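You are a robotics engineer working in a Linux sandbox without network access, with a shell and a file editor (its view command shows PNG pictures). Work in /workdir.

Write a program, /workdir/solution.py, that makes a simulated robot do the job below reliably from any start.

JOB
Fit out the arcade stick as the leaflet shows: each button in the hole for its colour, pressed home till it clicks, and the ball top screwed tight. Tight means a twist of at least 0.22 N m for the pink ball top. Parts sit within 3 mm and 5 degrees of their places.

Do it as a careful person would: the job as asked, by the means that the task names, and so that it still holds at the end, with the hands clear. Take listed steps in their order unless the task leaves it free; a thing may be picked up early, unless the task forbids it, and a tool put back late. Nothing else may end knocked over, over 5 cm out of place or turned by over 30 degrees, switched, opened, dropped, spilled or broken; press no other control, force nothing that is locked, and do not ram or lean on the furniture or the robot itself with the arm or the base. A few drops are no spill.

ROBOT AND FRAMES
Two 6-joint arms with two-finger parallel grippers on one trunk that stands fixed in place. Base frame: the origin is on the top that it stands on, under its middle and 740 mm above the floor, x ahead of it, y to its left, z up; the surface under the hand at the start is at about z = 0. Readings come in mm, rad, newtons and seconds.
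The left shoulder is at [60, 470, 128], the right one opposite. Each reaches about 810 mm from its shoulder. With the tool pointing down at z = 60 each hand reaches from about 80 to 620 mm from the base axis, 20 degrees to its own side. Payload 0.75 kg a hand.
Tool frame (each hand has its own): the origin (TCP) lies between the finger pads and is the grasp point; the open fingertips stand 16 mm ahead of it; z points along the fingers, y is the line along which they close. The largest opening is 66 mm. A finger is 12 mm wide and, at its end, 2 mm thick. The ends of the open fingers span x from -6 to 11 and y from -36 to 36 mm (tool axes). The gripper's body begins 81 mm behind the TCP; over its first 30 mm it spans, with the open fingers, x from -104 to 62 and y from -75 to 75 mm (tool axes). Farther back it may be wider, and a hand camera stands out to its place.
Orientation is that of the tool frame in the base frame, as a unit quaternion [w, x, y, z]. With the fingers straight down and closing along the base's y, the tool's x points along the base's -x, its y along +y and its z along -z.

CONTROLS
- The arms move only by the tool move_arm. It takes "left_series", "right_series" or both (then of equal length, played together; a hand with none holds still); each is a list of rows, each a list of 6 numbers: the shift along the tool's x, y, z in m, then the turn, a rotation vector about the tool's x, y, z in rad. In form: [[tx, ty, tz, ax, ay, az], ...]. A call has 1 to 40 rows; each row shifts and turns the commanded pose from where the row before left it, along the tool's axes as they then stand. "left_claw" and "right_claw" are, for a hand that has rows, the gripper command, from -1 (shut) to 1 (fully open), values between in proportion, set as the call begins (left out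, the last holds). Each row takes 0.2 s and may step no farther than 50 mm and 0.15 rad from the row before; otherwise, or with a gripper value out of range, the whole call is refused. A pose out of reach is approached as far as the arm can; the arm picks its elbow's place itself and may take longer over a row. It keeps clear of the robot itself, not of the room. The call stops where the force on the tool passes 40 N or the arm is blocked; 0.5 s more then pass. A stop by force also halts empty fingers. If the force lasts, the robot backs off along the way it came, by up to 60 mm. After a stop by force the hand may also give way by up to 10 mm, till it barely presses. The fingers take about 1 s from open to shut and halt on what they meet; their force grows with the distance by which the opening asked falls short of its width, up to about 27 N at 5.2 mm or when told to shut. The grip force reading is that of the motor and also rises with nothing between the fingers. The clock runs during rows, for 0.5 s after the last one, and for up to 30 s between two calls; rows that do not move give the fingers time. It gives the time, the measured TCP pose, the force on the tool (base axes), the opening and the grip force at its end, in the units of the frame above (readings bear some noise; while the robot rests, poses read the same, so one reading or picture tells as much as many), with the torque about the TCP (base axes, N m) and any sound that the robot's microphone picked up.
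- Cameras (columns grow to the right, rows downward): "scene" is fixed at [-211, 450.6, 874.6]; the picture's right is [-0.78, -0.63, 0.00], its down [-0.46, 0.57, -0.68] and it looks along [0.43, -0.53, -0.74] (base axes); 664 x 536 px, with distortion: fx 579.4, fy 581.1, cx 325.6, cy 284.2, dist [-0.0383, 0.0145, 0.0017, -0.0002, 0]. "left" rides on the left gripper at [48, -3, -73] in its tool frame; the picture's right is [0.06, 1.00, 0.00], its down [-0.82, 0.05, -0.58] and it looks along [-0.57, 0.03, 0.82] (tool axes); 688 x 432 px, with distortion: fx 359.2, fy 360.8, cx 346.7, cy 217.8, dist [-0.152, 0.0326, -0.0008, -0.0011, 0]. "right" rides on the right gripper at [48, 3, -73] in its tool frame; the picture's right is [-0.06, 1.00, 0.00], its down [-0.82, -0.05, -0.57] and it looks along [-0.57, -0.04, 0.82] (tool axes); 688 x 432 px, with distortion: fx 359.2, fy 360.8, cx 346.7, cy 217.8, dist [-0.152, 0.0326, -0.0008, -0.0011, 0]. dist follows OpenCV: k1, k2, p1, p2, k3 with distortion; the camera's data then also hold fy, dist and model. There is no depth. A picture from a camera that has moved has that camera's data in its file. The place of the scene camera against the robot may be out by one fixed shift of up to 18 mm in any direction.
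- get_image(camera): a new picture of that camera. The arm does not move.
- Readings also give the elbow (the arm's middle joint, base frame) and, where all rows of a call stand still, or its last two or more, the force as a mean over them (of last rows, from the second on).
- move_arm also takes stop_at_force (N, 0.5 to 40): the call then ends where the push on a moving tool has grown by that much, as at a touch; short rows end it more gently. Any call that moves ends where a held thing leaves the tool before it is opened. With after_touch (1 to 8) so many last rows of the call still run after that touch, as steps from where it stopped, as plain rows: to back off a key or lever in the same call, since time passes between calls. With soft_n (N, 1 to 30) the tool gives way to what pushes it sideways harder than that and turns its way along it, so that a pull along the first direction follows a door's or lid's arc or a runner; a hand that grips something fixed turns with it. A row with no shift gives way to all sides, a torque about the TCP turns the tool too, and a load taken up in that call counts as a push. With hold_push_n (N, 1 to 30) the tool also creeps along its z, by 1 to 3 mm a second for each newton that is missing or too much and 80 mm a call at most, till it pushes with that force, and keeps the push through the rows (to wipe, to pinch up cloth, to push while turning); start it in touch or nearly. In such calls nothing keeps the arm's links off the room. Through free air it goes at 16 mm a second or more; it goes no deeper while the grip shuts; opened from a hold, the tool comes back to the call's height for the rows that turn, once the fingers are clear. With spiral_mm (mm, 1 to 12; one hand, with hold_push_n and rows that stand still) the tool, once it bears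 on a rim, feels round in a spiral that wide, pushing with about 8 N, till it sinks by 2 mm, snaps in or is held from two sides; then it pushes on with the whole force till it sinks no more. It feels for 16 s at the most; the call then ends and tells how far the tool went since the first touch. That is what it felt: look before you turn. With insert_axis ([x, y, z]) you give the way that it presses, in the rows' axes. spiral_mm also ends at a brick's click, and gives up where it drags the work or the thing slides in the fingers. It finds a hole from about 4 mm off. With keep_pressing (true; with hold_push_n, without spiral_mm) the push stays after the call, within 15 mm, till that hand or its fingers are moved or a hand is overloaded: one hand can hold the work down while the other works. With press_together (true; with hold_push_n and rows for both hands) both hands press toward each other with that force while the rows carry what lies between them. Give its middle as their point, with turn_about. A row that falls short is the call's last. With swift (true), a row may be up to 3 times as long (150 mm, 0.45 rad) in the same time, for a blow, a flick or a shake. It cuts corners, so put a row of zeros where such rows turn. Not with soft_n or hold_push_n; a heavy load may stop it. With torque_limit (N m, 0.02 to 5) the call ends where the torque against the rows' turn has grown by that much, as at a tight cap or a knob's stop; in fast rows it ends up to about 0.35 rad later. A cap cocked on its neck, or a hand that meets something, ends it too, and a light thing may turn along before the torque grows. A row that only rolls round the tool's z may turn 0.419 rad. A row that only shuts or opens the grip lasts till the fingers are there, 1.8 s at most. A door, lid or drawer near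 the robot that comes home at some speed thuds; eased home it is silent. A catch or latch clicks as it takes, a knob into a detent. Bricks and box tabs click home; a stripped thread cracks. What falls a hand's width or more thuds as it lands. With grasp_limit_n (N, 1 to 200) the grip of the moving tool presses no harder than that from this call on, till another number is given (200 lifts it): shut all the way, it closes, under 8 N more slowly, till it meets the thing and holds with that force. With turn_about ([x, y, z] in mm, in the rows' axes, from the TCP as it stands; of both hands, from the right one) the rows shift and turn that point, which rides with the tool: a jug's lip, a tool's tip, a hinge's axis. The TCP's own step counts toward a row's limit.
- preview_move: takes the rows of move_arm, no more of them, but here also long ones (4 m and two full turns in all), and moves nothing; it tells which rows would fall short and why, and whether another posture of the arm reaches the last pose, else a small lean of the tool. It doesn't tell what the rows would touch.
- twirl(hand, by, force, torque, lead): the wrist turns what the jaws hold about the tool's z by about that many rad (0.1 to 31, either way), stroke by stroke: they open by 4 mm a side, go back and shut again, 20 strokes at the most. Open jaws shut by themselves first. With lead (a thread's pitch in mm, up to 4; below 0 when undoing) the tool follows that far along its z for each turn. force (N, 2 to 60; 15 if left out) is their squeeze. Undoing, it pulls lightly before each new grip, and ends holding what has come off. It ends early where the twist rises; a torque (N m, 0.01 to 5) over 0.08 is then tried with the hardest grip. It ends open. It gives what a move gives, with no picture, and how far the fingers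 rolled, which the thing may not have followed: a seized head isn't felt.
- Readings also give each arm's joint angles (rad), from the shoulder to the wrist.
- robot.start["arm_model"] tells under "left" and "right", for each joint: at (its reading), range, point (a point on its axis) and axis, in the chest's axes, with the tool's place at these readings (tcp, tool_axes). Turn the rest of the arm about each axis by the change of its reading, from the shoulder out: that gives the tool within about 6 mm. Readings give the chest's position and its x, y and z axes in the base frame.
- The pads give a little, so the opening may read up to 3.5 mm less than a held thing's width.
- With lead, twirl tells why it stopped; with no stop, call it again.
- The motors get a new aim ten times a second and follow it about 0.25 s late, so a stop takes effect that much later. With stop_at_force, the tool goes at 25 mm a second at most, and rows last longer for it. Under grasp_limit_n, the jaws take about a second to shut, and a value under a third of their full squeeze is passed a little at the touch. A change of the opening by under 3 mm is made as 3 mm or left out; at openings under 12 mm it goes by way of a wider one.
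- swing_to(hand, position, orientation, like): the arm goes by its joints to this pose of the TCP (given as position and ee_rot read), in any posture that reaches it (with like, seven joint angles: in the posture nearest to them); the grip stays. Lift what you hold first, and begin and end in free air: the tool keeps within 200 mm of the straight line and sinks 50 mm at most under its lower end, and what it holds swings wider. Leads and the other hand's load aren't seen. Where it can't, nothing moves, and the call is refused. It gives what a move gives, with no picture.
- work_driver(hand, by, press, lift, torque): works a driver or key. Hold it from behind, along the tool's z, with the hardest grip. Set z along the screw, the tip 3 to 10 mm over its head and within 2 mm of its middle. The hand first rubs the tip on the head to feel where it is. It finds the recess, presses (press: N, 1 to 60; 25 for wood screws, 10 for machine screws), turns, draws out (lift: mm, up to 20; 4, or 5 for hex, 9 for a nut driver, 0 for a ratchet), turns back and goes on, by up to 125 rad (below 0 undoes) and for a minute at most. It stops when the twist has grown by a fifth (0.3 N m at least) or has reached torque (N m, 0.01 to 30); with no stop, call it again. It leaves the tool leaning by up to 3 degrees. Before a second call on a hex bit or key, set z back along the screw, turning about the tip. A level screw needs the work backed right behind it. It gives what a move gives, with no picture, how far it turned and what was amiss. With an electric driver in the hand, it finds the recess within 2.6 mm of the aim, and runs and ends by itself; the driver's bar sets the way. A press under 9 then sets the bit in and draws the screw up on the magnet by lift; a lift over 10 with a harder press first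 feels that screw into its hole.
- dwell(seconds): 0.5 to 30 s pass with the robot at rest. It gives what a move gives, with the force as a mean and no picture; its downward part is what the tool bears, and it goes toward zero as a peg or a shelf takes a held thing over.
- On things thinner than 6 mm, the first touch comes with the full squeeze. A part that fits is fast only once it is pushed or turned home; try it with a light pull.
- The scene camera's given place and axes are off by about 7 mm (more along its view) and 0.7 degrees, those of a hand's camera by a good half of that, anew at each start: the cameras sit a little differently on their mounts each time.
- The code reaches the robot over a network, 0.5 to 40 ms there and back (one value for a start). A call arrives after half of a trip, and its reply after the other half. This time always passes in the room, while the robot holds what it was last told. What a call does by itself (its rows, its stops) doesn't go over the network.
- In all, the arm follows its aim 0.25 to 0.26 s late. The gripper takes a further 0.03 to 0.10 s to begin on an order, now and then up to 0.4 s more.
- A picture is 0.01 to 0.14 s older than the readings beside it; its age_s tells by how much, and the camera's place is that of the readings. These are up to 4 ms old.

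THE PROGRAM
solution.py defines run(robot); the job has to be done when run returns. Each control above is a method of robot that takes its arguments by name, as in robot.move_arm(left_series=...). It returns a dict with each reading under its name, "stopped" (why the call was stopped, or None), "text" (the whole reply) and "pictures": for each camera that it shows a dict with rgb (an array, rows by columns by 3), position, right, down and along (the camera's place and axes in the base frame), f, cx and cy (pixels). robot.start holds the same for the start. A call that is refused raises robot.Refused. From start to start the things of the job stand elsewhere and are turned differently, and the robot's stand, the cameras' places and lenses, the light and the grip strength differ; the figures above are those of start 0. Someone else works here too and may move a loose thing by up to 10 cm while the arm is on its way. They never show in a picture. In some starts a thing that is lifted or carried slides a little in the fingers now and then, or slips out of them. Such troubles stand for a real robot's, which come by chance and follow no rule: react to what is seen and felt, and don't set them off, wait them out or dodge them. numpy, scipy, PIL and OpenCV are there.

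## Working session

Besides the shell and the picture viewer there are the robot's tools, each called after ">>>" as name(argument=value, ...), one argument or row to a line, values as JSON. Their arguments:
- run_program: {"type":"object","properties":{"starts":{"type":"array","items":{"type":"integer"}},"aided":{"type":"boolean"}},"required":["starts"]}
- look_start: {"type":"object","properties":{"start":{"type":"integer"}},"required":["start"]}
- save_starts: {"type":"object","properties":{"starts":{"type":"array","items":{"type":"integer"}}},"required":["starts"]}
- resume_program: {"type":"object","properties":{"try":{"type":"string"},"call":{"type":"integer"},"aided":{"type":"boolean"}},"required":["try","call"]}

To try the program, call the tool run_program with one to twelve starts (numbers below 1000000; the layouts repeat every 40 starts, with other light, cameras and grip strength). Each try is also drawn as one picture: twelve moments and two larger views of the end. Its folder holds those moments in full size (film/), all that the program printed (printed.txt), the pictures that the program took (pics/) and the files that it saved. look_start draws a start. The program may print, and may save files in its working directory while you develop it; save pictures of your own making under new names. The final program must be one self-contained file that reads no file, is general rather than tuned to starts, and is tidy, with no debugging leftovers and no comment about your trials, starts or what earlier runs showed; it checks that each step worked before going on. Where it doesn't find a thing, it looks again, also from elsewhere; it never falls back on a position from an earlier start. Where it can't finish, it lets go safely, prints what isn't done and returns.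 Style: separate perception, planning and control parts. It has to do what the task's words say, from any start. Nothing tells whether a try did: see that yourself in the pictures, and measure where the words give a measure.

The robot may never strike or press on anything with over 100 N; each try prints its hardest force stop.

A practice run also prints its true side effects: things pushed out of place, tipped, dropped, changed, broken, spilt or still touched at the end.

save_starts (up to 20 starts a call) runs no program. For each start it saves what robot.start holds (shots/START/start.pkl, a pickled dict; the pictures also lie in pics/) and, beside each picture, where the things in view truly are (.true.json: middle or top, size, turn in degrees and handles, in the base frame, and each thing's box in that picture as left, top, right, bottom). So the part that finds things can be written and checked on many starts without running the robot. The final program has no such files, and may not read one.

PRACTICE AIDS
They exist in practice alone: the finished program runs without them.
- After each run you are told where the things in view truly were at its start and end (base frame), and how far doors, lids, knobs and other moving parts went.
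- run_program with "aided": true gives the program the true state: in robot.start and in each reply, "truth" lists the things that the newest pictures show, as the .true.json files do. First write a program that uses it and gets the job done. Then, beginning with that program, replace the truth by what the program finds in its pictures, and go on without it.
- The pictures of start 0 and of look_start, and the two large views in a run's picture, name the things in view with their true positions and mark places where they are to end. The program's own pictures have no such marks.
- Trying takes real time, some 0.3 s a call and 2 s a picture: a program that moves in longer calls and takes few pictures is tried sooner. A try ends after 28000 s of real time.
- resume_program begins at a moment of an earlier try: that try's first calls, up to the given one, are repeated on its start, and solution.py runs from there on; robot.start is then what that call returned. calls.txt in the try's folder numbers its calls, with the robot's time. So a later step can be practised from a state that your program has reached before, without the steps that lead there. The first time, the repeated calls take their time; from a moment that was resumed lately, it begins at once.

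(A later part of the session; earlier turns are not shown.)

>>> run_program(
  starts=[0,1,6,8],
  aided=true,
)

```text
start 0: the program ran to its end; ended at 702 s after 403 calls; force stops 0; side effects: none; picture: runs/020_start0/film.png
truly, at the start (base frame, mm): arcade stick case middle [290.0, -51.0, 44.0], turned -90.0 degrees; shaft sleeve middle [303.0, 179.0, 17.0], turned -100.0 degrees; dust washer middle [316.0, 253.0, 17.0], turned -100.0 degrees; red arcade button middle [300.0, -355.0, 18.0], turned -90.0 degrees; yellow arcade button middle [225.0, -280.0, 18.0], turned -90.0 degrees; green arcade button middle [375.0, -355.0, 18.0], turned -90.0 degrees; blue arcade button middle [225.0, -430.0, 18.0], turned -90.0 degrees; yellow arcade button middle [300.0, -430.0, 18.0], turned -90.0 degrees; blue arcade button middle [375.0, -280.0, 18.0], turned -90.0 degrees; red arcade button middle [225.0, -355.0, 18.0], turned -90.0 degrees; green arcade button middle [300.0, -280.0, 18.0], turned -90.0 degrees; small white button middle [218.0, 271.0, 18.0], turned -100.0 degrees; small orange button middle [204.0, 197.0, 18.0], turned -100.0 degrees; small white button middle [231.0, 345.0, 18.0], turned -100.0 degrees; pink ball top middle [329.0, 327.0, 20.0], turned -100.0 degrees; purple t-shirt middle [592.0, 438.0, 44.0], its own corners (two of the hem, then the upper outer ends) [[498.0, 430.0, 3.0], [602.0, 456.0, 2.0], [511.0, 309.0, 12.0], [523.0, 497.0, 1.0]], the middle of its top edge [702.0, 406.0, 5.0], 12% lying open
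truly, at the end (base frame, mm): arcade stick case middle [290.0, -51.0, 44.0], turned -90.0 degrees; shaft sleeve middle [282.0, 34.0, 66.0], turned -113.0 degrees; dust washer middle [282.0, 34.0, 55.0], turned -126.0 degrees; red arcade button middle [286.0, -39.0, 48.0], turned -55.0 degrees; yellow arcade button middle [299.0, -76.0, 48.0], turned -79.0 degrees; green arcade button middle [252.0, -150.0, 48.0], turned -49.0 degrees; blue arcade button middle [292.0, -150.0, 48.0], turned -47.0 degrees; yellow arcade button middle [246.0, -39.0, 48.0], turned -34.0 degrees; blue arcade button middle [259.0, -76.0, 48.0], turned -57.0 degrees; red arcade button middle [259.0, -113.0, 48.0], turned -63.0 degrees; green arcade button middle [299.0, -113.0, 48.0], turned -68.0 degrees; small white button middle [356.0, -76.0, 48.0], turned -111.0 degrees; small orange button middle [356.0, -113.0, 48.0], turned -104.0 degrees; small white button middle [356.0, -150.0, 48.0], turned -135.0 degrees; pink ball top middle [282.0, 34.0, 95.0], turned -150.0 degrees; white button tray middle [315.0, -360.0, 6.0], turned -90.0 degrees
  ] [79.0, 112.0] tilt 0 yaw -167.0
   truth pink ball top [282.0, 34.0, 95.0] in case [-88.13  -2.76  41.  ] [79.0, 112.0] tilt 0 yaw -167.0
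[388 687s] loosen 0.3084081139285657 -0.37
[389 688s] loosen 0.2758103295025922 -0.29
[390 689s] loosen 0.24842149851794026 -0.29
[391 690s] loosen 0.21053431412532442 -0.25
[392 690s] loosen 0.1844337898741144 -0.24
[393 691s] loosen 0.1539232837946245 -0.23
[394 692s] loosen 0.1207805870353087 -0.19
[395 692s] loosen 0.0889548121221293 -0.22
[396 693s] loosen 0.058468666124764646 -0.17
[397 694s] loosen 0.03122834058920132 -0.15
   truth pink ball top [282.0, 34.0, 95.0] in case [-88.13  -2.76  41.  ] [79.0, 112.0] tilt 0 yaw -151.0
[401 697s] fitted ball top q 0.91 (array([-0.05,  0.31,  0.02]), np.float64(0.0))
   truth arcade stick case [290.0, -51.0, 44.0] in case [ -3.14   5.81 -10.  ] [0.0, 89.0] tilt 0 yaw -90.0
   truth shaft sleeve [282.0, 34.0, 66.0] in case [-88.14  -2.2   12.  ] [54.0, 79.0] tilt 0 yaw -113.0
   truth dust washer [282.0, 34.0, 55.0] in case [-88.14  -2.2    1.  ] [54.0, 56.0] tilt 0 yaw -126.0
   truth red arcade button [286.0, -39.0, 48.0] in case [-15.14   1.81  -6.  ] [34.0, 62.0] tilt 0 yaw -55.0
   truth yellow arcade button [299.0, -76.0, 48.0] in case [21.86 14.81 -6.  ] [34.0, 62.0] tilt 0 yaw -79.0
   truth green arcade button [252.0, -150.0, 48.0] in case [ 95.87 -32.18  -6.  ] [34.0, 62.0] tilt 0 yaw -49.0
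   truth blue arcade button [292.0, -150.0, 48.0] in case [95.86  7.82 -6.  ] [34.0, 62.0] tilt 0 yaw -47.0
   truth yellow arcade button [246.0, -39.0, 48.0] in case [-15.13 -38.19  -6.  ] [34.0, 62.0] tilt 0 yaw -34.0
   truth blue arcade button [259.0, -76.0, 48.0] in case [ 21.86 -25.19  -6.  ] [34.0, 62.0] tilt 0 yaw -57.0
   truth red arcade button [259.0, -113.0, 48.0] in case [ 58.86 -25.19  -6.  ] [34.0, 62.0] tilt 0 yaw -63.0
   truth green arcade button [299.0, -113.0, 48.0] in case [58.86 14.81 -6.  ] [34.0, 62.0] tilt 0 yaw -68.0
   truth small white button [356.0, -76.0, 48.0] in case [21.85 71.81 -6.  ] [34.0, 62.0] tilt 0 yaw -111.0
   truth small orange button [356.0, -113.0, 48.0] in case [58.85 71.81 -6.  ] [34.0, 62.0] tilt 0 yaw -104.0
   truth small white button [356.0, -150.0, 48.0] in case [95.85 71.82 -6.  ] [34.0, 62.0] tilt 0 yaw -135.0
   truth pink ball top [282.0, 34.0, 95.0] in case [-88.14  -2.2   41.  ] [79.0, 112.0] tilt 0 yaw -150.0
   truth white button tray [315.0, -360.0, 6.0] in case [305.86  30.85 -48.  ] [0.0, 12.0] tilt 0 yaw -90.0

start 1: the program ran to its end; ended at 699 s after 403 calls; force stops 0; side effects: none; picture: runs/020_start1/film.png
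truly, at the start (base frame, mm): arcade stick case middle [257.0, -117.0, 44.0], turned -92.0 degrees; shaft sleeve middle [326.0, 108.0, 17.0], turned -95.0 degrees; dust washer middle [333.0, 183.0, 17.0], turned -95.0 degrees; red arcade button middle [296.0, -389.0, 18.0], turned 142.0 degrees; yellow arcade button middle [225.0, -330.0, 18.0], turned -90.0 degrees; green arcade button middle [375.0, -405.0, 18.0], turned -90.0 degrees; blue arcade button middle [225.0, -480.0, 18.0], turned -90.0 degrees; yellow arcade button middle [300.0, -480.0, 18.0], turned -90.0 degrees; blue arcade button middle [375.0, -330.0, 18.0], turned -90.0 degrees; red arcade button middle [225.0, -405.0, 18.0], turned -90.0 degrees; green arcade button middle [300.0, -330.0, 18.0], turned -90.0 degrees; small white button middle [234.0, 192.0, 18.0], turned -95.0 degrees; small orange button middle [227.0, 118.0, 18.0], turned -95.0 degrees; small white button middle [241.0, 267.0, 18.0], turned -95.0 degrees; pink ball top middle [340.0, 257.0, 20.0], turned -95.0 degrees; white button tray middle [315.0, -410.0, 6.0], turned -90.0 degrees
truly, at the end (base frame, mm): arcade stick case middle [257.0, -116.0, 44.0], turned -92.0 degrees; shaft sleeve middle [252.0, -31.0, 66.0], turned -119.0 degrees; dust washer middle [253.0, -31.0, 55.0], turned -119.0 degrees; red arcade button middle [224.0, -177.0, 48.0], turned -176.0 degrees; yellow arcade button middle [213.0, -103.0, 48.0], turned -62.0 degrees; green arcade button middle [263.0, -179.0, 48.0], turned -47.0 degrees; blue arcade button middle [255.0, -215.0, 48.0], turned -35.0 degrees; yellow arcade button middle [265.0, -142.0, 48.0], turned -32.0 degrees; blue arcade button middle [225.0, -140.0, 48.0], turned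 -52.0 degrees; red arcade button middle [253.0, -104.0, 48.0], turned -51.0 degrees; green arcade button middle [215.0, -214.0, 48.0], turned -61.0 degrees; small white button middle [322.0, -144.0, 48.0], turned -140.0 degrees; small orange button middle [320.0, -181.0, 48.0], turned -122.0 degrees; small white button middle [319.0, -218.0, 48.0], turned -147.0 degrees; pink ball top middle [252.0, -31.0, 95.0], turned -154.0 degrees; white button tray middle [315.0, -410.0, 6.0], turned -90.0 degrees
] [79.0, 112.0] tilt 0 yaw -157.0
   truth pink ball top [252.0, -31.0, 95.0] in case [-82.48  -8.32  41.  ] [79.0, 112.0] tilt 0 yaw -157.0
[388 685s] loosen 0.7391462450328616 -0.2
[389 686s] loosen 0.7133637450332655 -0.23
[390 686s] loosen 0.6805544909638732 -0.28
[391 687s] loosen 0.650246712801613 -0.3
[392 688s] loosen 0.6139924690834357 -0.2
[393 688s] loosen 0.584553288988457 -0.16
[394 689s] loosen 0.5539089464498916 -0.26
[395 690s] loosen 0.5262889855019486 -0.29
[396 691s] loosen 0.4924696679392473 -0.31
[397 692s] loosen 0.4713322957566617 -0.32
   truth pink ball top [252.0, -31.0, 95.0] in case [-82.48  -8.32  41.  ] [79.0, 112.0] tilt 0 yaw -154.0
[401 694s] fitted ball top q 0.92 (array([0.07, 0.21, 0.35]), np.float64(0.0))
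   truth arcade stick case [257.0, -116.0, 44.0] in case [  2.65  -0.6  -10.  ] [0.0, 89.0] tilt 0 yaw -92.0
   truth shaft sleeve [252.0, -31.0, 66.0] in case [-82.17  -8.03  12.  ] [54.0, 79.0] tilt 0 yaw -119.0
   truth dust washer [253.0, -31.0, 55.0] in case [-82.2   -7.03   1.  ] [54.0, 56.0] tilt 0 yaw -119.0
   truth red arcade button [224.0, -177.0, 48.0] in case [ 64.57 -31.83  -6.  ] [34.0, 62.0] tilt 0 yaw -176.0
   truth yellow arcade button [213.0, -103.0, 48.0] in case [ -9.08 -44.95  -6.  ] [34.0, 62.0] tilt 0 yaw -62.0
   truth green arcade button [263.0, -179.0, 48.0] in case [65.45  7.21 -6.  ] [34.0, 62.0] tilt 0 yaw -47.0
   truth blue arcade button [255.0, -215.0, 48.0] in case [101.67   0.25  -6.  ] [34.0, 62.0] tilt 0 yaw -35.0
   truth yellow arcade button [265.0, -142.0, 48.0] in case [28.41  8.15 -6.  ] [34.0, 62.0] tilt 0 yaw -32.0
   truth blue arcade button [225.0, -140.0, 48.0] in case [ 27.56 -31.89  -6.  ] [34.0, 62.0] tilt 0 yaw -52.0
   truth red arcade button [253.0, -104.0, 48.0] in case [-9.23 -4.94 -6.  ] [34.0, 62.0] tilt 0 yaw -51.0
   truth green arcade button [215.0, -214.0, 48.0] in case [101.82 -39.76  -6.  ] [34.0, 62.0] tilt 0 yaw -61.0
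   truth small white button [322.0, -144.0, 48.0] in case [28.77 65.18 -6.  ] [34.0, 62.0] tilt 0 yaw -140.0
   truth small orange button [320.0, -181.0, 48.0] in case [65.81 64.24 -6.  ] [34.0, 62.0] tilt 0 yaw -122.0
   truth small white button [319.0, -218.0, 48.0] in case [102.83  64.31  -6.  ] [34.0, 62.0] tilt 0 yaw -147.0
   truth pink ball top [252.0, -31.0, 95.0] in case [-82.17  -8.03  41.  ] [79.0, 112.0] tilt 0 yaw -154.0
   truth white button tray [315.0, -410.0, 6.0] in case [294.86  65.82 -48.  ] [0.0, 12.0] tilt 0 yaw -90.0

start 6: the program ran to its end; ended at 784 s after 438 calls; force stops 0; side effects: none; picture: runs/020_start6/film.png
truly, at the start (base frame, mm): arcade stick case middle [289.0, -59.0, 44.0], turned 15.0 degrees; shaft sleeve middle [350.0, 175.0, 17.0], turned -88.0 degrees; dust washer middle [347.0, 250.0, 17.0], turned -88.0 degrees; red arcade button middle [314.0, -383.0, 18.0], turned 132.0 degrees; yellow arcade button middle [220.0, -287.0, 18.0], turned -90.0 degrees; green arcade button middle [370.0, -362.0, 18.0], turned -90.0 degrees; blue arcade button middle [220.0, -437.0, 18.0], turned -90.0 degrees; yellow arcade button middle [295.0, -437.0, 18.0], turned -90.0 degrees; blue arcade button middle [370.0, -287.0, 18.0], turned -90.0 degrees; red arcade button middle [220.0, -362.0, 18.0], turned -90.0 degrees; green arcade button middle [295.0, -287.0, 18.0], turned -90.0 degrees; small white button middle [247.0, 246.0, 18.0], turned -88.0 degrees; small orange button middle [250.0, 171.0, 18.0], turned -88.0 degrees; small white button middle [244.0, 321.0, 18.0], turned -88.0 degrees; pink ball top middle [344.0, 325.0, 20.0], turned -88.0 degrees; white button tray middle [310.0, -367.0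, 6.0], turned -90.0 degrees
truly, at the end (base frame, mm): arcade stick case middle [289.0, -60.0, 44.0], turned 16.0 degrees; shaft sleeve middle [209.0, -91.0, 66.0], turned -134.0 degrees; dust washer middle [209.0, -92.0, 55.0], turned -134.0 degrees; red arcade button middle [357.0, -74.0, 48.0], turned 167.0 degrees; yellow arcade button middle [289.0, -106.0, 48.0], turned -84.0 degrees; green arcade button middle [394.0, -70.0, 48.0], turned -57.0 degrees; blue arcade button middle [383.0, -32.0, 48.0], turned -47.0 degrees; yellow arcade button middle [310.0, -45.0, 48.0], turned -41.0 degrees; blue arcade button middle [321.0, -84.0, 48.0], turned -66.0 degrees; red arcade button middle [278.0, -68.0, 48.0], turned -62.0 degrees; green arcade button middle [346.0, -35.0, 48.0], turned -66.0 degrees; small white button middle [366.0, 30.0, 48.0], turned -88.0 degrees; small orange button middle [331.0, 20.0, 48.0], turned -89.0 degrees; small white button middle [295.0, 10.0, 48.0], turned -114.0 degrees; pink ball top middle [209.0, -91.0, 95.0], turned -151.0 degrees; white button tray middle [310.0, -367.0, 6.0], turned -90.0 degrees
9.0, 112.0] tilt 0 yaw -168.0
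   truth pink ball top [209.0, -91.0, 95.0] in case [-85.91  -6.11  41.  ] [79.0, 112.0] tilt 0 yaw -168.0
[422 763s] loosen 0.22925271951830295 -0.38
[423 764s] loosen 0.19469003990664868 -0.31
[424 765s] loosen 0.16673700022575266 -0.35
[425 765s] loosen 0.13951325950260562 -0.29
[426 766s] loosen 0.10018512991411033 -0.27
[427 767s] loosen 0.07200273058717688 -0.29
[428 768s] loosen 0.029304929436118066 -0.12
[429 768s] loosen 0.007767658217001205 -0.2
[430 769s] loosen -0.020027154197441277 -0.18
[431 770s] loosen -0.05540785010482008 -0.18
   truth pink ball top [209.0, -91.0, 95.0] in case [-85.91  -6.11  41.  ] [79.0, 112.0] tilt 0 yaw -152.0
[435 773s] fitted ball top q 0.91 (array([-0.2 , -0.01,  0.33]), np.float64(0.0))
   truth arcade stick case [289.0, -60.0, 44.0] in case [ -0.44   4.17 -10.  ] [0.0, 89.0] tilt 0 yaw 16.0
   truth shaft sleeve [209.0, -91.0, 66.0] in case [-85.75  -4.95  12.  ] [54.0, 79.0] tilt 0 yaw -134.0
   truth dust washer [209.0, -92.0, 55.0] in case [-86.01  -5.91   1.  ] [54.0, 56.0] tilt 0 yaw -134.0
   truth red arcade button [357.0, -74.0, 48.0] in case [ 61.57 -27.05  -6.  ] [34.0, 62.0] tilt 0 yaw 167.0
   truth yellow arcade button [289.0, -106.0, 48.0] in case [-12.41 -40.25  -6.  ] [34.0, 62.0] tilt 0 yaw -84.0
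   truth green arcade button [394.0, -70.0, 48.0] in case [ 98.34 -32.81  -6.  ] [34.0, 62.0] tilt 0 yaw -57.0
   truth blue arcade button [383.0, -32.0, 48.0] in case [97.6   6.74 -6.  ] [34.0, 62.0] tilt 0 yaw -47.0
   truth yellow arcade button [310.0, -45.0, 48.0] in case [23.74 13.19 -6.  ] [34.0, 62.0] tilt 0 yaw -41.0
   truth blue arcade button [321.0, -84.0, 48.0] in case [ 24.21 -27.33  -6.  ] [34.0, 62.0] tilt 0 yaw -66.0
   truth red arcade button [278.0, -68.0, 48.0] in case [-13.15  -0.69  -6.  ] [34.0, 62.0] tilt 0 yaw -62.0
   truth green arcade button [346.0, -35.0, 48.0] in case [61.1  13.47 -6.  ] [34.0, 62.0] tilt 0 yaw -66.0
   truth small white button [366.0, 30.0, 48.0] in case [97.32 71.03 -6.  ] [34.0, 62.0] tilt 0 yaw -88.0
   truth small orange button [331.0, 20.0, 48.0] in case [60.93 70.48 -6.  ] [34.0, 62.0] tilt 0 yaw -89.0
   truth small white button [295.0, 10.0, 48.0] in case [23.57 70.19 -6.  ] [34.0, 62.0] tilt 0 yaw -114.0
   truth pink ball top [209.0, -91.0, 95.0] in case [-85.75  -4.95  41.  ] [79.0, 112.0] tilt 0 yaw -151.0
   truth white button tray [310.0, -367.0, 6.0] in case [ -60.05 -297.72  -48.  ] [0.0, 12.0] tilt 0 yaw -90.0

start 8: the program ran to its end; ended at 1227 s after 645 calls; force stops 0; side effects: none; picture: runs/020_start8/film.png
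truly, at the start (base frame, mm): arcade stick case middle [241.0, -62.0, 44.0], turned -167.0 degrees; shaft sleeve middle [311.0, 158.0, 17.0], turned -100.0 degrees; dust washer middle [324.0, 232.0, 17.0], turned -100.0 degrees; red arcade button middle [306.0, -335.0, 18.0], turned 111.0 degrees; yellow arcade button middle [225.0, -280.0, 18.0], turned -90.0 degrees; green arcade button middle [375.0, -355.0, 18.0], turned -90.0 degrees; blue arcade button middle [225.0, -430.0, 18.0], turned -90.0 degrees; yellow arcade button middle [300.0, -430.0, 18.0], turned -90.0 degrees; blue arcade button middle [375.0, -280.0, 18.0], turned -90.0 degrees; red arcade button middle [225.0, -355.0, 18.0], turned -90.0 degrees; green arcade button middle [300.0, -280.0, 18.0], turned -90.0 degrees; small white button middle [226.0, 250.0, 18.0], turned -100.0 degrees; small orange button middle [213.0, 176.0, 18.0], turned -100.0 degrees; pink ball top middle [338.0, 306.0, 20.0], turned -100.0 degrees; purple t-shirt middle [592.0, 438.0, 44.0], its own corners (two of the hem, then the upper outer ends) [[498.0, 430.0, 3.0], [602.0, 456.0, 2.0], [511.0, 309.0, 12.0], [523.0, 497.0, 1.0]], the middle of its top edge [702.0, 406.0, 5.0], 12% lying open; teal lever tray middle [285.0, 239.0, 11.0], turned -100.0 degrees
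truly, at the end (base frame, mm): arcade stick case middle [284.0, -37.0, 44.0], turned -163.0 degrees; shaft sleeve middle [363.0, -5.0, 66.0], turned -128.0 degrees; dust washer middle [363.0, -5.0, 55.0], turned -121.0 degrees; red arcade button middle [215.0, -25.0, 48.0], turned 147.0 degrees; yellow arcade button middle [262.0, -52.0, 48.0], turned -67.0 degrees; green arcade button middle [227.0, -63.0, 48.0], turned -34.0 degrees; blue arcade button middle [251.0, -14.0, 48.0], turned -27.0 degrees; yellow arcade button middle [283.0, 9.0, 48.0], turned -29.0 degrees; blue arcade button middle [189.0, -67.0, 48.0], turned -41.0 degrees; red arcade button middle [294.0, -29.0, 48.0], turned -54.0 degrees; green arcade button middle [178.0, -28.0, 48.0], turned -44.0 degrees; small white button middle [279.0, -107.0, 48.0], turned -127.0 degrees; small orange button middle [243.0, -118.0, 48.0], turned -106.0 degrees; small white button middle [208.0, -128.0, 48.0], turned -132.0 degrees; pink ball top middle [363.0, -5.0, 95.0], turned -162.0 degrees; white button tray middle [315.0, -360.0, 6.0], turned -90.0 degrees
 left [170. 260. 210.] []
[614 1181s] survey right [ 300. -260.  210.] []
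[616 1184s] survey right [ 400. -260.  210.] []
[618 1187s] survey right [ 170. -260.  210.] []
[620 1190s] survey left [300. 400. 210.] []
[622 1192s] survey left [400. 400. 210.] []
[624 1196s] survey left [170. 400. 210.] []
[626 1199s] survey right [ 300. -400.  210.] []
[628 1201s] survey right [ 400. -400.  210.] []
[630 1205s] survey right [ 170. -400.  210.] []
[632 1208s] survey left [300. 530. 210.] []
[634 1210s] survey left [400. 530. 210.] []
[636 1213s] survey left [170. 530. 210.] []
[638 1216s] survey right [ 300. -530.  210.] []
[640 1219s] survey right [ 400. -530.  210.] []
[642 1222s] survey right [ 170. -530.  210.] []
FAILED ball top None no ball top is to be seen
   truth arcade stick case [284.0, -37.0, 44.0] in case [ -3.9    4.45 -10.  ] [0.0, 89.0] tilt 0 yaw -163.0
   truth shaft sleeve [363.0, -5.0, 66.0] in case [-88.78  -3.26  12.  ] [54.0, 79.0] tilt 0 yaw -128.0
   truth dust washer [363.0, -5.0, 55.0] in case [-88.78  -3.26   1.  ] [54.0, 56.0] tilt 0 yaw -121.0
   truth red arcade button [215.0, -25.0, 48.0] in case [ 58.65 -27.04  -6.  ] [34.0, 62.0] tilt 0 yaw 147.0
   truth yellow arcade button [262.0, -52.0, 48.0] in case [21.51 12.43 -6.  ] [34.0, 62.0] tilt 0 yaw -67.0
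   truth green arcade button [227.0, -63.0, 48.0] in case [58.19 12.8  -6.  ] [34.0, 62.0] tilt 0 yaw -34.0
   truth blue arcade button [251.0, -14.0, 48.0] in case [ 21.01 -27.13  -6.  ] [34.0, 62.0] tilt 0 yaw -27.0
   truth yellow arcade button [283.0, 9.0, 48.0] in case [-16.28 -39.86  -6.  ] [34.0, 62.0] tilt 0 yaw -29.0
   truth blue arcade button [189.0, -67.0, 48.0] in case [95.72  5.61 -6.  ] [34.0, 62.0] tilt 0 yaw -41.0
   truth red arcade button [294.0, -29.0, 48.0] in case [-15.79  -0.3   -6.  ] [34.0, 62.0] tilt 0 yaw -54.0
   truth green arcade button [178.0, -28.0, 48.0] in case [ 94.93 -34.91  -6.  ] [34.0, 62.0] tilt 0 yaw -44.0
   truth small white button [279.0, -107.0, 48.0] in case [21.19 69.99 -6.  ] [34.0, 62.0] tilt 0 yaw -127.0
   truth small orange button [243.0, -118.0, 48.0] in case [58.83 70.08 -6.  ] [34.0, 62.0] tilt 0 yaw -106.0
   truth small white button [208.0, -128.0, 48.0] in case [95.23 69.5  -6.  ] [34.0, 62.0] tilt 0 yaw -132.0
   truth pink ball top [363.0, -5.0, 95.0] in case [-88.78  -3.26  41.  ] [79.0, 112.0] tilt 0 yaw -162.0
   truth white button tray [315.0, -360.0, 6.0] in case [ 60.12 322.56 -48.  ] [0.0, 12.0] tilt 0 yaw -90.0
```

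```bash
cd /workdir && cat dev/src/a_base.py dev/src/b_kit.py dev/src/f_bench.py dev/src/g_plan.py
```

```text
"""Fit out the arcade stick: eleven buttons, shaft sleeve, dust washer and ball top.

Lengths are in mm and angles in rad. A pose is a 4 x 4 matrix.
The file has five parts: the kit, geometry, perception, planning and control.
"""
import re
from dataclasses import dataclass
from functools import cached_property

import cv2
import numpy as np
from scipy.ndimage import map_coordinates
from scipy.spatial.transform import Rotation

HANDS = ("left", "right")
UP = np.array([0.0, 0.0, 1.0])
FULL_OPENING = 66.0

#KIT

# =====================================================================================
# Geometry
# =====================================================================================


def rot(vector):
    return cv2.Rodrigues(np.asarray(vector, float))[0]


def rotvec(matrix):
    return Rotation.from_matrix(matrix[:3, :3]).as_rotvec()


def pose(rotation=None, place=(0, 0, 0)):
    T = np.eye(4)
    if rotation is not None:
        T[:3, :3] = rotation
    T[:3, 3] = place
    return T


def inverse(T):
    return pose(T[:3, :3].T, -T[:3, :3].T @ T[:3, 3])


def carry(T, points):
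    return np.asarray(points, float) @ T[:3, :3].T + T[:3, 3]


def small_pose(x):
    """The pose for a shift x[:3] and a turn x[3:]."""
    return pose(rot(x[3:]), x[:3])


def six(T):
    """The inverse of small_pose."""
    return np.r_[T[:3, 3], rotvec(T)]


def shifted(T, by):
    return pose(T[:3, :3], T[:3, 3] + by)


def norm(v):
    return float(np.linalg.norm(v))


def unit(v):
    v = np.asarray(v, float)
    return v / np.maximum(np.linalg.norm(v, axis=-1, keepdims=True), 1e-12)


def turn_onto(a, b):
    """The smallest rotation that takes direction a to direction b."""
    axis = np.cross(a, b)
    if norm(axis) < 1e-9:
        axis = np.cross(a, [0.6, 0.8, 0.0])
    return rot(unit(axis) * angle_between(a, b))


def angle_between(a, b):
    return float(np.arctan2(norm(np.cross(a, b)), np.dot(a, b)))


def wrap(angle):
    return (angle + np.pi) % (2 * np.pi) - np.pi


def circle(count):
    a = np.linspace(0, 2 * np.pi, count, endpoint=False)
    return np.c_[np.cos(a), np.sin(a), np.zeros(count)]


def bearing(yaw):
    return np.array([np.cos(yaw), np.sin(yaw), 0.0])


def pointing_down(yaw, lean=0.0):
    """Tool axes: fingers down, the camera facing yaw, the fingertips leaning that way."""
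    return rot([0, 0, yaw]) @ rot([0, -lean, 0]) @ np.diag([-1.0, 1.0, -1.0])


class Chain:
    """Kinematics of one arm, in the six joints that move."""

    def __init__(self, model, chest):
        self.used = [j for j, axis in enumerate(model["axis"]) if any(axis)]
        self.home = np.array(model["at"])[self.used]
        self.limits = np.array(model["range"])[self.used]
        self.axes = unit(np.array(model["axis"])[self.used])
        self.points = np.array(model["point"])[self.used] + chest
        axes = Rotation.from_matrix(np.array(model["tool_axes"]).T).as_matrix()
        self.tool = pose(axes, np.array(model["tcp"]) + chest)
        self.shoulder = self.points[1]
        self.sense = np.sign(self.axes[0, 2])  # the two arms are mirror images
        self.span = norm(self.points[2] - self.points[1]) + norm(self.points[4] - self.points[2])
        self.hand_length = norm(self.tool[:3, 3] - self.points[4])

    def frames(self, q):
        T, frames = np.eye(4), []
        for axis, point, change in zip(self.axes, self.points, q - self.home):
            R = rot(axis * change)
            T = T @ pose(R, point - R @ point)
            frames.append(T)
        return frames

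    def forward(self, q):
        return self.frames(q)[-1] @ self.tool

    def jacobian(self, q):
        frames = self.frames(q)
        tcp = (frames[-1] @ self.tool)[:3, 3]
        axes = np.array([T[:3, :3] @ a for T, a in zip(frames, self.axes)])
        points = np.array([carry(T, p) for T, p in zip(frames, self.points)])
        return np.vstack([np.cross(axes, tcp - points).T, axes.T])

    def solve(self, target, seed):
        """Joint angles near seed that give the target pose, or come nearest to it."""
        q = np.array(seed, float)
        scale = np.array([1, 1, 1, 200, 200, 200.0])
        for _ in range(60):
            T = self.forward(q)
            error = scale * np.r_[target[:3, 3] - T[:3, 3], rotvec(target[:3, :3] @ T[:3, :3].T)]
            if norm(error) < 0.003:
                break
            J = self.jacobian(q) * scale[:, None]
            step = np.linalg.solve(J.T @ J + np.eye(6) * (1 + norm(error)), J.T @ error)
            q += step * min(1.0, 0.3 / np.abs(step).max())
        return q

    def wrist(self, T):
        return T[:3, 3] - self.hand_length * T[:3, 2]

    def stretch(self, T):
        """The share of its full length that the arm needs for tool pose T."""
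        return norm(self.wrist(T) - self.shoulder) / self.span

    def posture(self, T):
        """Joint angles with the elbow up that come near to a tool pose that points downward."""
        yaw = self.outward(self.wrist(T))
        roll = wrap(yaw - np.arctan2(T[1, 1], T[0, 1]) + np.pi / 2)
        return np.array([yaw * self.sense, 0.0, 1.7, 0.0, 1.45, roll * self.sense])

    def outward(self, point):
        """The yaw from the shoulder to a point."""
        return float(np.arctan2(point[1] - self.shoulder[1], point[0] - self.shoulder[0]))


# =====================================================================================
# The kit
# =====================================================================================

# The case's frame lies in the middle of its panel: x from the lever to the buttons, y to the back.
PANEL_HEIGHT = 54.0
PANEL_HALF = np.array([129.0, 95.0])
CASE_HALF = np.array([140.0, 96.0])
HOLES = np.array([[25, 66, 11.85], [62, 66, 11.85], [99, 66, 11.85],
                  [-12, -4, 14.85], [25, 9, 14.85], [62, 9, 14.85], [99, 2, 14.85],
                  [-12, -44, 14.85], [25, -31, 14.85], [62, -31, 14.85], [99, -38, 14.85]])
HOLE_PLACES = HOLES * [1, 1, 0]
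SHAFT = np.array([-85.0, -8.1, 0.0])
RING_RADIUS = 37.3
STRIPES = (-68.5, -75.4, -81.8)
TRAY_HEIGHT = 4.0
PEG_HEIGHT = 16.0  # the washer waits on a peg
BUTTON_DEPTH = 20.0  # of a seated button's foot under the panel


@dataclass(eq=False)
class Shape:
    """A turned part. Its frame lies in the middle of its foot, with z along its axis."""
    profile: np.ndarray  # radius and height, from the foot's middle round to the top's middle
    rim: float  # the height of the widest circle that shows from above
    grip: tuple = ()  # the height at which it is gripped, and x and z of that point in the tool frame
    marks: tuple = ()  # radius and height of circles on top that are dark within
    dome: float = np.inf  # above this height its outline does not show clearly

    @property
    def radius(self):
        return self.profile[:, 0].max()

    @property
    def height(self):
        return self.profile[-1, 1]


def button_shape(body, flange, plunger):
    profile = [(0, 0), (body - 1, 0), (body, 1.8), (body, 22), (flange, 22), (flange, 22.1), (flange - 1.5, 23.5),
               (plunger, 23.5), (plunger, 25.8), (0.75 * plunger, 27.2), (0, 28)]
    return Shape(np.array(profile), 22.0, (21.5, 3.0, 10.0), ((plunger + 0.7, 23.5),), 23.7)


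def ball_shape(radius, middle):
    latitude = np.linspace(-np.arcsin(middle / radius), np.pi / 2, 14)
    outline = np.c_[radius * np.cos(latitude), middle + radius * np.sin(latitude)]
    return Shape(np.vstack([(0, 0), outline]), middle, (middle, 0.0, 7.0))


LARGE_BUTTON = button_shape(14.8, 16.7, 12.35)
SMALL_BUTTON = button_shape(11.75, 13.65, 9.25)
SLEEVE = Shape(np.array([(0, 0), (6.4, 0), (6.4, 25), (0, 25)]), 25.0, (18.0, 3.0, 9.0), ((4.6, 25.0),))
WASHER = Shape(np.array([(0, 0), (17, 0), (19, 2), (0, 2.0)]), 2.0, (1.0, 3.3, 13.0), ((7.0, 2.0),))
BALL = ball_shape(17.55, 15.5)
BARE_SHAFT = Shape(np.array([(0, 0), (4.5, 0), (4.5, 24), (3, 25), (3, 35), (0, 35.0)]), 24.0)


@dataclass(eq=False)
class Kind:
    name: str
    shape: Shape
    hue: tuple  # the ranges of its colour: hue in degrees, saturation and brightness from 0 to 1
    saturation: tuple = (0.2, 1.0)
    brightness: tuple = (0.15, 1.0)


RED = Kind("red button", LARGE_BUTTON, (-14, 16))
YELLOW = Kind("yellow button", LARGE_BUTTON, (36, 75), (0.15, 1.0))
GREEN = Kind("green button", LARGE_BUTTON, (105, 160), (0.25, 1.0))
BLUE = Kind("blue button", LARGE_BUTTON, (205, 235), (0.3, 1.0))
WHITE = Kind("small white button", SMALL_BUTTON, (0, 360), (0.0, 0.22), (0.4, 1.0))
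ORANGE = Kind("small orange button", SMALL_BUTTON, (12, 50), (0.25, 1.0))
SHAFT_SLEEVE = Kind("shaft sleeve", SLEEVE, (0, 360), (0.0, 1.0), (0.0, 0.22))
DUST_WASHER = Kind("dust washer", WASHER, (-65, -10), (0.08, 1.0))
BALL_TOP = Kind("ball top", BALL, (-60, -12), (0.15, 1.0))
KINDS = (RED, YELLOW, GREEN, BLUE, WHITE, ORANGE, SHAFT_SLEEVE, DUST_WASHER, BALL_TOP)

# The leaflet's steps in their order: each part with its hole, or None for the shaft.
LEAFLET = ((WHITE, 0), (ORANGE, 1), (WHITE, 2), (RED, 3), (YELLOW, 4), (GREEN, 5), (BLUE, 6), (YELLOW, 7), (BLUE, 8),
           (RED, 9), (GREEN, 10), (SHAFT_SLEEVE, None), (DUST_WASHER, None), (BALL_TOP, None))
# ---- the bench ----------------------------------------------------------------------

# Parts are looked for in this part of the table: x from, x to, y to either side. The leaflet stands behind it.
WORK_AREA = (60.0, 465.0, 640.0)


@dataclass
class View:
    """A picture from a hand's camera, with that arm's motor angles and opening."""
    hand: str
    q: np.ndarray
    gap: float
    picture: Picture


class Bench:
    """What is known about the case and the parts."""

    def __init__(self, chains):
        self.calibration = Calibration(chains)
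        self.seated = {}  # the kind of button in each filled hole
        self.stack = []  # the kinds on the shaft
        self.loose = []
        self.held = dict.fromkeys(HANDS)  # a part with its pose in the tool frame

    @property
    def case(self):
        return self.calibration.case()

    def on_panel(self, points, margin=0.0):
        return (np.abs(carry(inverse(self.case), points)[..., :2]) < PANEL_HALF + margin).all(axis=-1)

    def fixtures(self):
        """The shapes and poses of the shaft and of what is on it."""
        heights = [(BARE_SHAFT, 0.0)] + [(kind.shape, SLEEVE.height * (kind is BALL_TOP)) for kind in self.stack]
        return [(shape, self.case @ pose(None, SHAFT + height * UP)) for shape, height in heights]

    def buttons(self):
        """The shapes and poses of the seated buttons."""
        return [(kind.shape, self.case @ pose(None, HOLE_PLACES[hole] - BUTTON_DEPTH * UP))
                for hole, kind in self.seated.items()]

    def _to_camera(self, view):
        return inverse(self.calibration.camera(view.hand, view.q))

    def _finger_mask(self, view):
        return finger_mask(view.picture, view.gap, inverse(self.calibration.mount(view.hand)), 4)

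    def _mask(self, view, things):
        """The pixels that the fingers, what they hold and these shapes and poses may cover."""
        mask, to_camera, held = self._finger_mask(view), self._to_camera(view), self.held[view.hand]
        if held:
            mask |= silhouette(view.picture, held.kind.shape, inverse(self.calibration.mount(view.hand)) @ held.pose)
        for shape, T in things:
            mask |= silhouette(view.picture, shape, to_camera @ T, max(0.0, PANEL_HEIGHT - T[2, 3]))
        return mask

    def _panel_cover(self, view):
        riding = [(part.kind.shape, part.pose) for part in self.loose if part.middle[2] > PANEL_HEIGHT - 5]
        return self._mask(view, self.fixtures() + riding)

    def see_case(self, view):
        """Refine the case's place. False if it is not about where it was."""
        hidden = self._panel_cover(view)
        for slide, reaches in ((0.2, (7, 4, 2, 2)), (3.0, (16, 11, 7, 4, 2, 2))):
            self.calibration.loosen_case(slide)
            if self.calibration.see_case(view.hand, view.q, view.picture, self.seated, hidden, reaches):
                return True
        return False

    def find_case(self, view):
        """Search a picture from high up for the case. What lies on the case has moved with it."""
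        before, riding = self.case, [part for part in self.loose if part.middle[2] > PANEL_HEIGHT - 5]
        if not self.calibration.find_case(view.hand, view.q, view.picture, self.seated, self._mask(view, [])):
            return False
        for part in riding:
            part.pose = self.case @ inverse(before) @ part.pose
        return True

    def see_held(self, view, slide=2.0):
        """Measure how the part sits in the fingers, by what is above the panel. False if it does not show there."""
        held, mount = self.held[view.hand], self.calibration.mount(view.hand)
        shape, hidden, best = held.kind.shape, self._finger_mask(view), (None, 0.0)
        spread = (slide,) * 3 + (0.08 if shape is not BALL else 0.001,) * 2
        above = PANEL_HEIGHT + 1 - carry(self.calibration.tool(view.hand, view.q), held.foot)[2]
        for shift in [(x, 0, z) for x in (0, -2.5, 2.5) for z in (0, 2.5, -2.5)]:
            guess = inverse(mount) @ shifted(held.pose, slide * np.array(shift))
            best = max(best, fit_part(view.picture, shape, hidden, guess, spread, (9, 6, 4, 3, 2, 2), above),
                       key=lambda fit: fit[1])
            if best[1] > 0.75:
                break
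        held.quality = best[1]
        if held.quality > 0.5:
            held.pose = mount @ best[0]
        return held.quality > 0.5

    def see_fitted(self, view, kind, seat):
        """The pose, in the case's frame, of a part that is on its way into its seat. None if it is not there."""
        shape, to_camera = kind.shape, self._to_camera(view) @ self.case
        hidden, fits = self._finger_mask(view), []
        for height in (0.5, 4, 8, 13, 18):
            guess = to_camera @ pose(None, seat + height * UP)
            tilt = 0.001 if shape is BALL else 0.005 * height
            fits.append(fit_part(view.picture, shape, hidden, guess, (0.5, 0.5, 2, tilt, tilt), (7, 4, 3, 2, 2),
                                 -seat[2] - height))
            if fits[-1][1] > 0.8:
                break
        fitted, quality = max(fits, key=lambda fit: fit[1])
        self.last = quality #DEV
        coloured = colour_shares(view.picture, kind, fitted, shape.rim * UP[None], 0.55 * shape.radius)[0] > 0.5
        return inverse(to_camera) @ fitted if quality > 0.6 and coloured else None

    def see_parts(self, view, kinds=KINDS, radius=260.0):
        """Find the parts that stand within a radius of the tool, and keep them in mind."""
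        camera, picture = inverse(self._to_camera(view)), view.picture
        cell = max(1.2, camera[2, 3] / 130)
        steps = np.arange(-radius, radius, cell)
        feet = np.stack(np.meshgrid(steps, steps, [0.0]), axis=-1).reshape(-1, 3)
        feet[:, :2] += self.calibration.tool(view.hand, view.q)[:2, 3]
        feet = feet[(feet[:, 0] > WORK_AREA[0]) & (feet[:, 0] < WORK_AREA[1]) & (np.abs(feet[:, 1]) < WORK_AREA[2])]
        on_panel = self.on_panel(feet)
        hidden = self._mask(view, self.fixtures() + self.buttons())
        found = []
        for kind in kinds:
            low = feet[~on_panel] + (PEG_HEIGHT if kind is DUST_WASHER else TRAY_HEIGHT) * UP
            rim = low + kind.shape.rim * UP
            entry = rim + (camera[:3, 3] - rim) * ((PANEL_HEIGHT - rim[:, 2:]) / (camera[2, 3] - rim[:, 2:]))
            places = np.vstack([low[~self.on_panel(entry)], feet[on_panel] + PANEL_HEIGHT * UP])
            found += find_standing(picture, camera, hidden, kind, places)
        kept = []
        for part in sorted(found, key=lambda part: -part.quality):
            if not any(part.overlaps(other) for other in kept):
                kept.append(part)
        self.loose = [part for part in self.loose if not any(part.overlaps(other) for other in kept)] + kept
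        return kept


# =====================================================================================
# Planning
# =====================================================================================

LEANS = np.radians([0, 10, 20, 30])
FINGERTIP = np.array([3.3, 0.0, 16.0])  # the middle of the shut fingers' end, in the tool frame
MAST = (0.0, 0.0, 45.0, 900.0)  # the robot's own: x, y, radius and height


def seat_of(hole):
    """Where a part's foot enters its hole or goes onto the shaft, in the case's frame."""
    return SHAFT + BARE_SHAFT.height * UP if hole is None else HOLE_PLACES[hole]


def opening_for(shape):
    return 2 * shape.radius + 16


def grasp_pose(shape, foot, axes):
    """The tool pose with these axes that grips a standing part."""
    height, x, z = shape.grip
    return pose(axes, foot + height * UP - axes @ [x, 0, z])


def placing_pose(held, foot, axes):
    """The tool pose, with about these axes, that holds a part upright with its foot at a point."""
    axes = turn_onto(axes @ held.pose[:3, 2], UP) @ axes
    return pose(axes, foot - axes @ held.foot)


def overview(place):
    """The tool pose for looking over the table about a place."""
    return pose(pointing_down(0, -0.15), [place[0], place[1], 210])


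def hand_points(opening):
    """Points on the outside of the fingers, the gripper's body and the camera, in the tool frame."""
    points = []
    for share in np.linspace(0, 1, 8):
        z, thickness = 16 - 60 * share, 2.5 + 25 * share
        for x in np.linspace(-1.5 - 22 * share, 8.1 + 12 * share, 3):
            points += [(x, side * (opening / 2 + y), z) for side in (1, -1) for y in (0, thickness)]
    points += [(x, y, -81) for x in np.linspace(-104, 62, 7) for y in np.linspace(-75, 75, 7)]
    points += [(x, y, z) for x, z in ((35, -78), (70, -58)) for y in (-22, 0, 22)]
    return np.array(points)


@dataclass
class Route:
    """A hand takes a part to its place, or else to a spot on the panel from which the other hand can."""
    part: Part
    hand: str
    lean: float
    spot: np.ndarray
    effort: float


class Planner:
    """Chooses hands, tool poses and paths from what is known about the bench."""

    def __init__(self, bench):
        self.bench, self.chains = bench, bench.calibration.chains

    # ---- room

    def _posts(self, spared):
        """The things in the way as upright cylinders: x, y, radius and top."""
        things = self.bench.fixtures() + self.bench.buttons()
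        things += [(part.kind.shape, part.pose) for part in self.bench.loose if part is not spared]
        return np.array([(*T[:2, 3], shape.radius, T[2, 3] + shape.height) for shape, T in things] + [MAST])

    def _room(self, points, spared=None, support=False):
        """How far the nearest of these points stays from the things; with support, the panel does not count."""
        posts = self._posts(spared)
        beside = np.linalg.norm(points[:, None, :2] - posts[:, :2], axis=2) - posts[:, 2]
        room = np.maximum(beside, points[:, None, 2] - posts[:, 3]).min()
        room = min(room, (WORK_AREA[1] + 0.6 * points[:, 2] - points[:, 0]).min())
        if support:
            return room
        local = carry(inverse(self.bench.case), points)
        return min(room, np.maximum((np.abs(local[:, :2]) - CASE_HALF).max(axis=1), local[:, 2]).min())

    def cruising_height(self):
        """A height that clears everything on the table, wherever it may have been moved."""
        return self._posts(None)[:-1, 3].max() + 12

    def roll_range(self, tool, roll):
        """How far the wrist, now at roll, can turn either way with room for the hand."""
        points, ends = hand_points(opening_for(BALL)), []
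        points = points[points[:, 2] < -30]
        for step in (-0.1, 0.1):
            end = roll
            while end * step < 0.25 and self._room(carry(tool @ pose(rot((end + step - roll) * UP)), points)) > 8:
                end += step
            ends.append(end)
        return ends

    # ---- reach

    def reaches(self, hand, T):
        chain = self.chains[hand]
        if chain.stretch(T) > 0.97:
            return False
        q = self.bench.calibration.motors_for(hand, T, chain.posture(T))
        return (norm(self.bench.calibration.tool(hand, q)[:3, 3] - T[:3, 3]) < 1
                and (q > chain.limits[:, 0] + 0.1).all() and (q < chain.limits[:, 1] - 0.1).all())

    def within_reach(self, hand, T, stretch=0.975):
        """The pose, drawn towards the shoulder as far as need be."""
        chain = self.chains[hand]
        while chain.stretch(T) > stretch:
            T = shifted(T, -3 * bearing(chain.outward(T[:3, 3])))
        return T

    def lean_needed(self, hand, shape, foot):
        """The least lean of the tool at which a hand can work at a place, or inf."""
        chain = self.chains[hand]
        for lean in LEANS:
            if chain.stretch(grasp_pose(shape, foot + 25 * UP, pointing_down(chain.outward(foot), lean))) < 0.965:
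                return lean
        return np.inf

    def tool_axes(self, hand, shape, foot, lean, opening, spared=None, shunned=()):
        """The tool's axes for gripping or placing a part, with room for the hand and few turns of the wrist."""
        outward, points = self.chains[hand].outward(foot), hand_points(opening)
        choices = []
        for turn in np.radians(np.arange(-165, 166, 15)):
            T = grasp_pose(shape, foot, pointing_down(outward + turn, lean))
            room = self._room(carry(T, points), spared, foot[2] > PANEL_HEIGHT - 25)
            repeats = sum(abs(T[:3, 1] @ axes[:3, 1]) > 0.75 for axes in shunned)
            choices.append((abs(turn) + max(0.0, 10 - room) ** 2 / 25 + 4 * repeats, T))
        for _, T in sorted(choices, key=lambda choice: choice[0]):
            if self.reaches(hand, shifted(T, 15 * UP)):
                return T[:3, :3]
        return None

    # ---- routes

    def resting_spots(self, part):
        """The free places on the panel where a part can be set down, each with its room."""
        shape, spots = part.kind.shape, []
        posts = self._posts(part)
        for x in np.arange(-110.0, 111, 10):
            for y in np.arange(-75.0, 76, 10):
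                foot = carry(self.bench.case, [x, y, 0])
                room = min((np.hypot(x - HOLES[:, 0], y - HOLES[:, 1]) - HOLES[:, 2]).min() - 2,
                           (PANEL_HALF - np.abs([x, y])).min() + 6,
                           (np.linalg.norm(posts[:, :2] - foot[:2], axis=1) - posts[:, 2]).min() - 12) - shape.radius
                if room > 5:
                    spots.append((foot, room))
        return spots

    def nearest_spot(self, hand, part):
        """The resting spot that a hand reaches best, and the lean that it needs there."""
        spots = [(spot, min(self.lean_needed(hand, part.kind.shape, spot), LEANS[-1]), room)
                 for spot, room in self.resting_spots(part)]
        return min(spots, key=lambda choice: self._effort(hand, choice[1], choice[0]) + 5 / choice[2])[:2]

    def route(self, parts, hole):
        """The best way to bring one of these parts nearer to its place, or None."""
        return min((route for part in parts for route in self._routes(part, hole)),
                   key=lambda route: route.effort, default=None)

    def _routes(self, part, hole):
        shape, goal = part.kind.shape, carry(self.bench.case, seat_of(hole))
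        doubt = 10 * max(0.0, 0.85 - part.quality)
        for taker, giver in (HANDS, HANDS[::-1]):
            at_goal = self.lean_needed(taker, shape, goal)
            most = 0.0 if shape is BALL else LEANS[-1]
            lean = max(at_goal, self.lean_needed(taker, shape, part.foot))
            if lean <= most:
                yield Route(part, taker, lean, None, self._effort(taker, lean, part.foot, goal) + doubt)
            at_part = self.lean_needed(giver, shape, part.foot)
            for spot, room in self.resting_spots(part) if max(at_goal, at_part) < np.inf else ():
                giving = max(at_part, self.lean_needed(giver, shape, spot))
                taking = max(at_goal, self.lean_needed(taker, shape, spot))
                if giving < np.inf and taking <= most:
                    effort = self._effort(giver, giving, part.foot, spot) + self._effort(taker, taking, spot, goal)
                    yield Route(part, giver, giving, spot, effort + 5 / room + doubt)

    def _effort(self, hand, lean, *places):
        farthest = max(norm((place - self.chains[hand].shoulder)[:2]) for place in places)
        return 1 + (lean / 0.36) ** 2 + farthest / 2000

    def viewpoints(self, near):
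        """Hands and tool poses from which to search the table, those that show a point first."""
        views = [(hand, overview([x, side * y])) for hand, side in zip(HANDS, (1, -1))
                 for x in (170, 300, 400) for y in (70, 260, 400, 530)]
        return sorted((view for view in views if self.reaches(*view)),
                      key=lambda view: norm((view[1][:3, 3] - near)[:2]))
```

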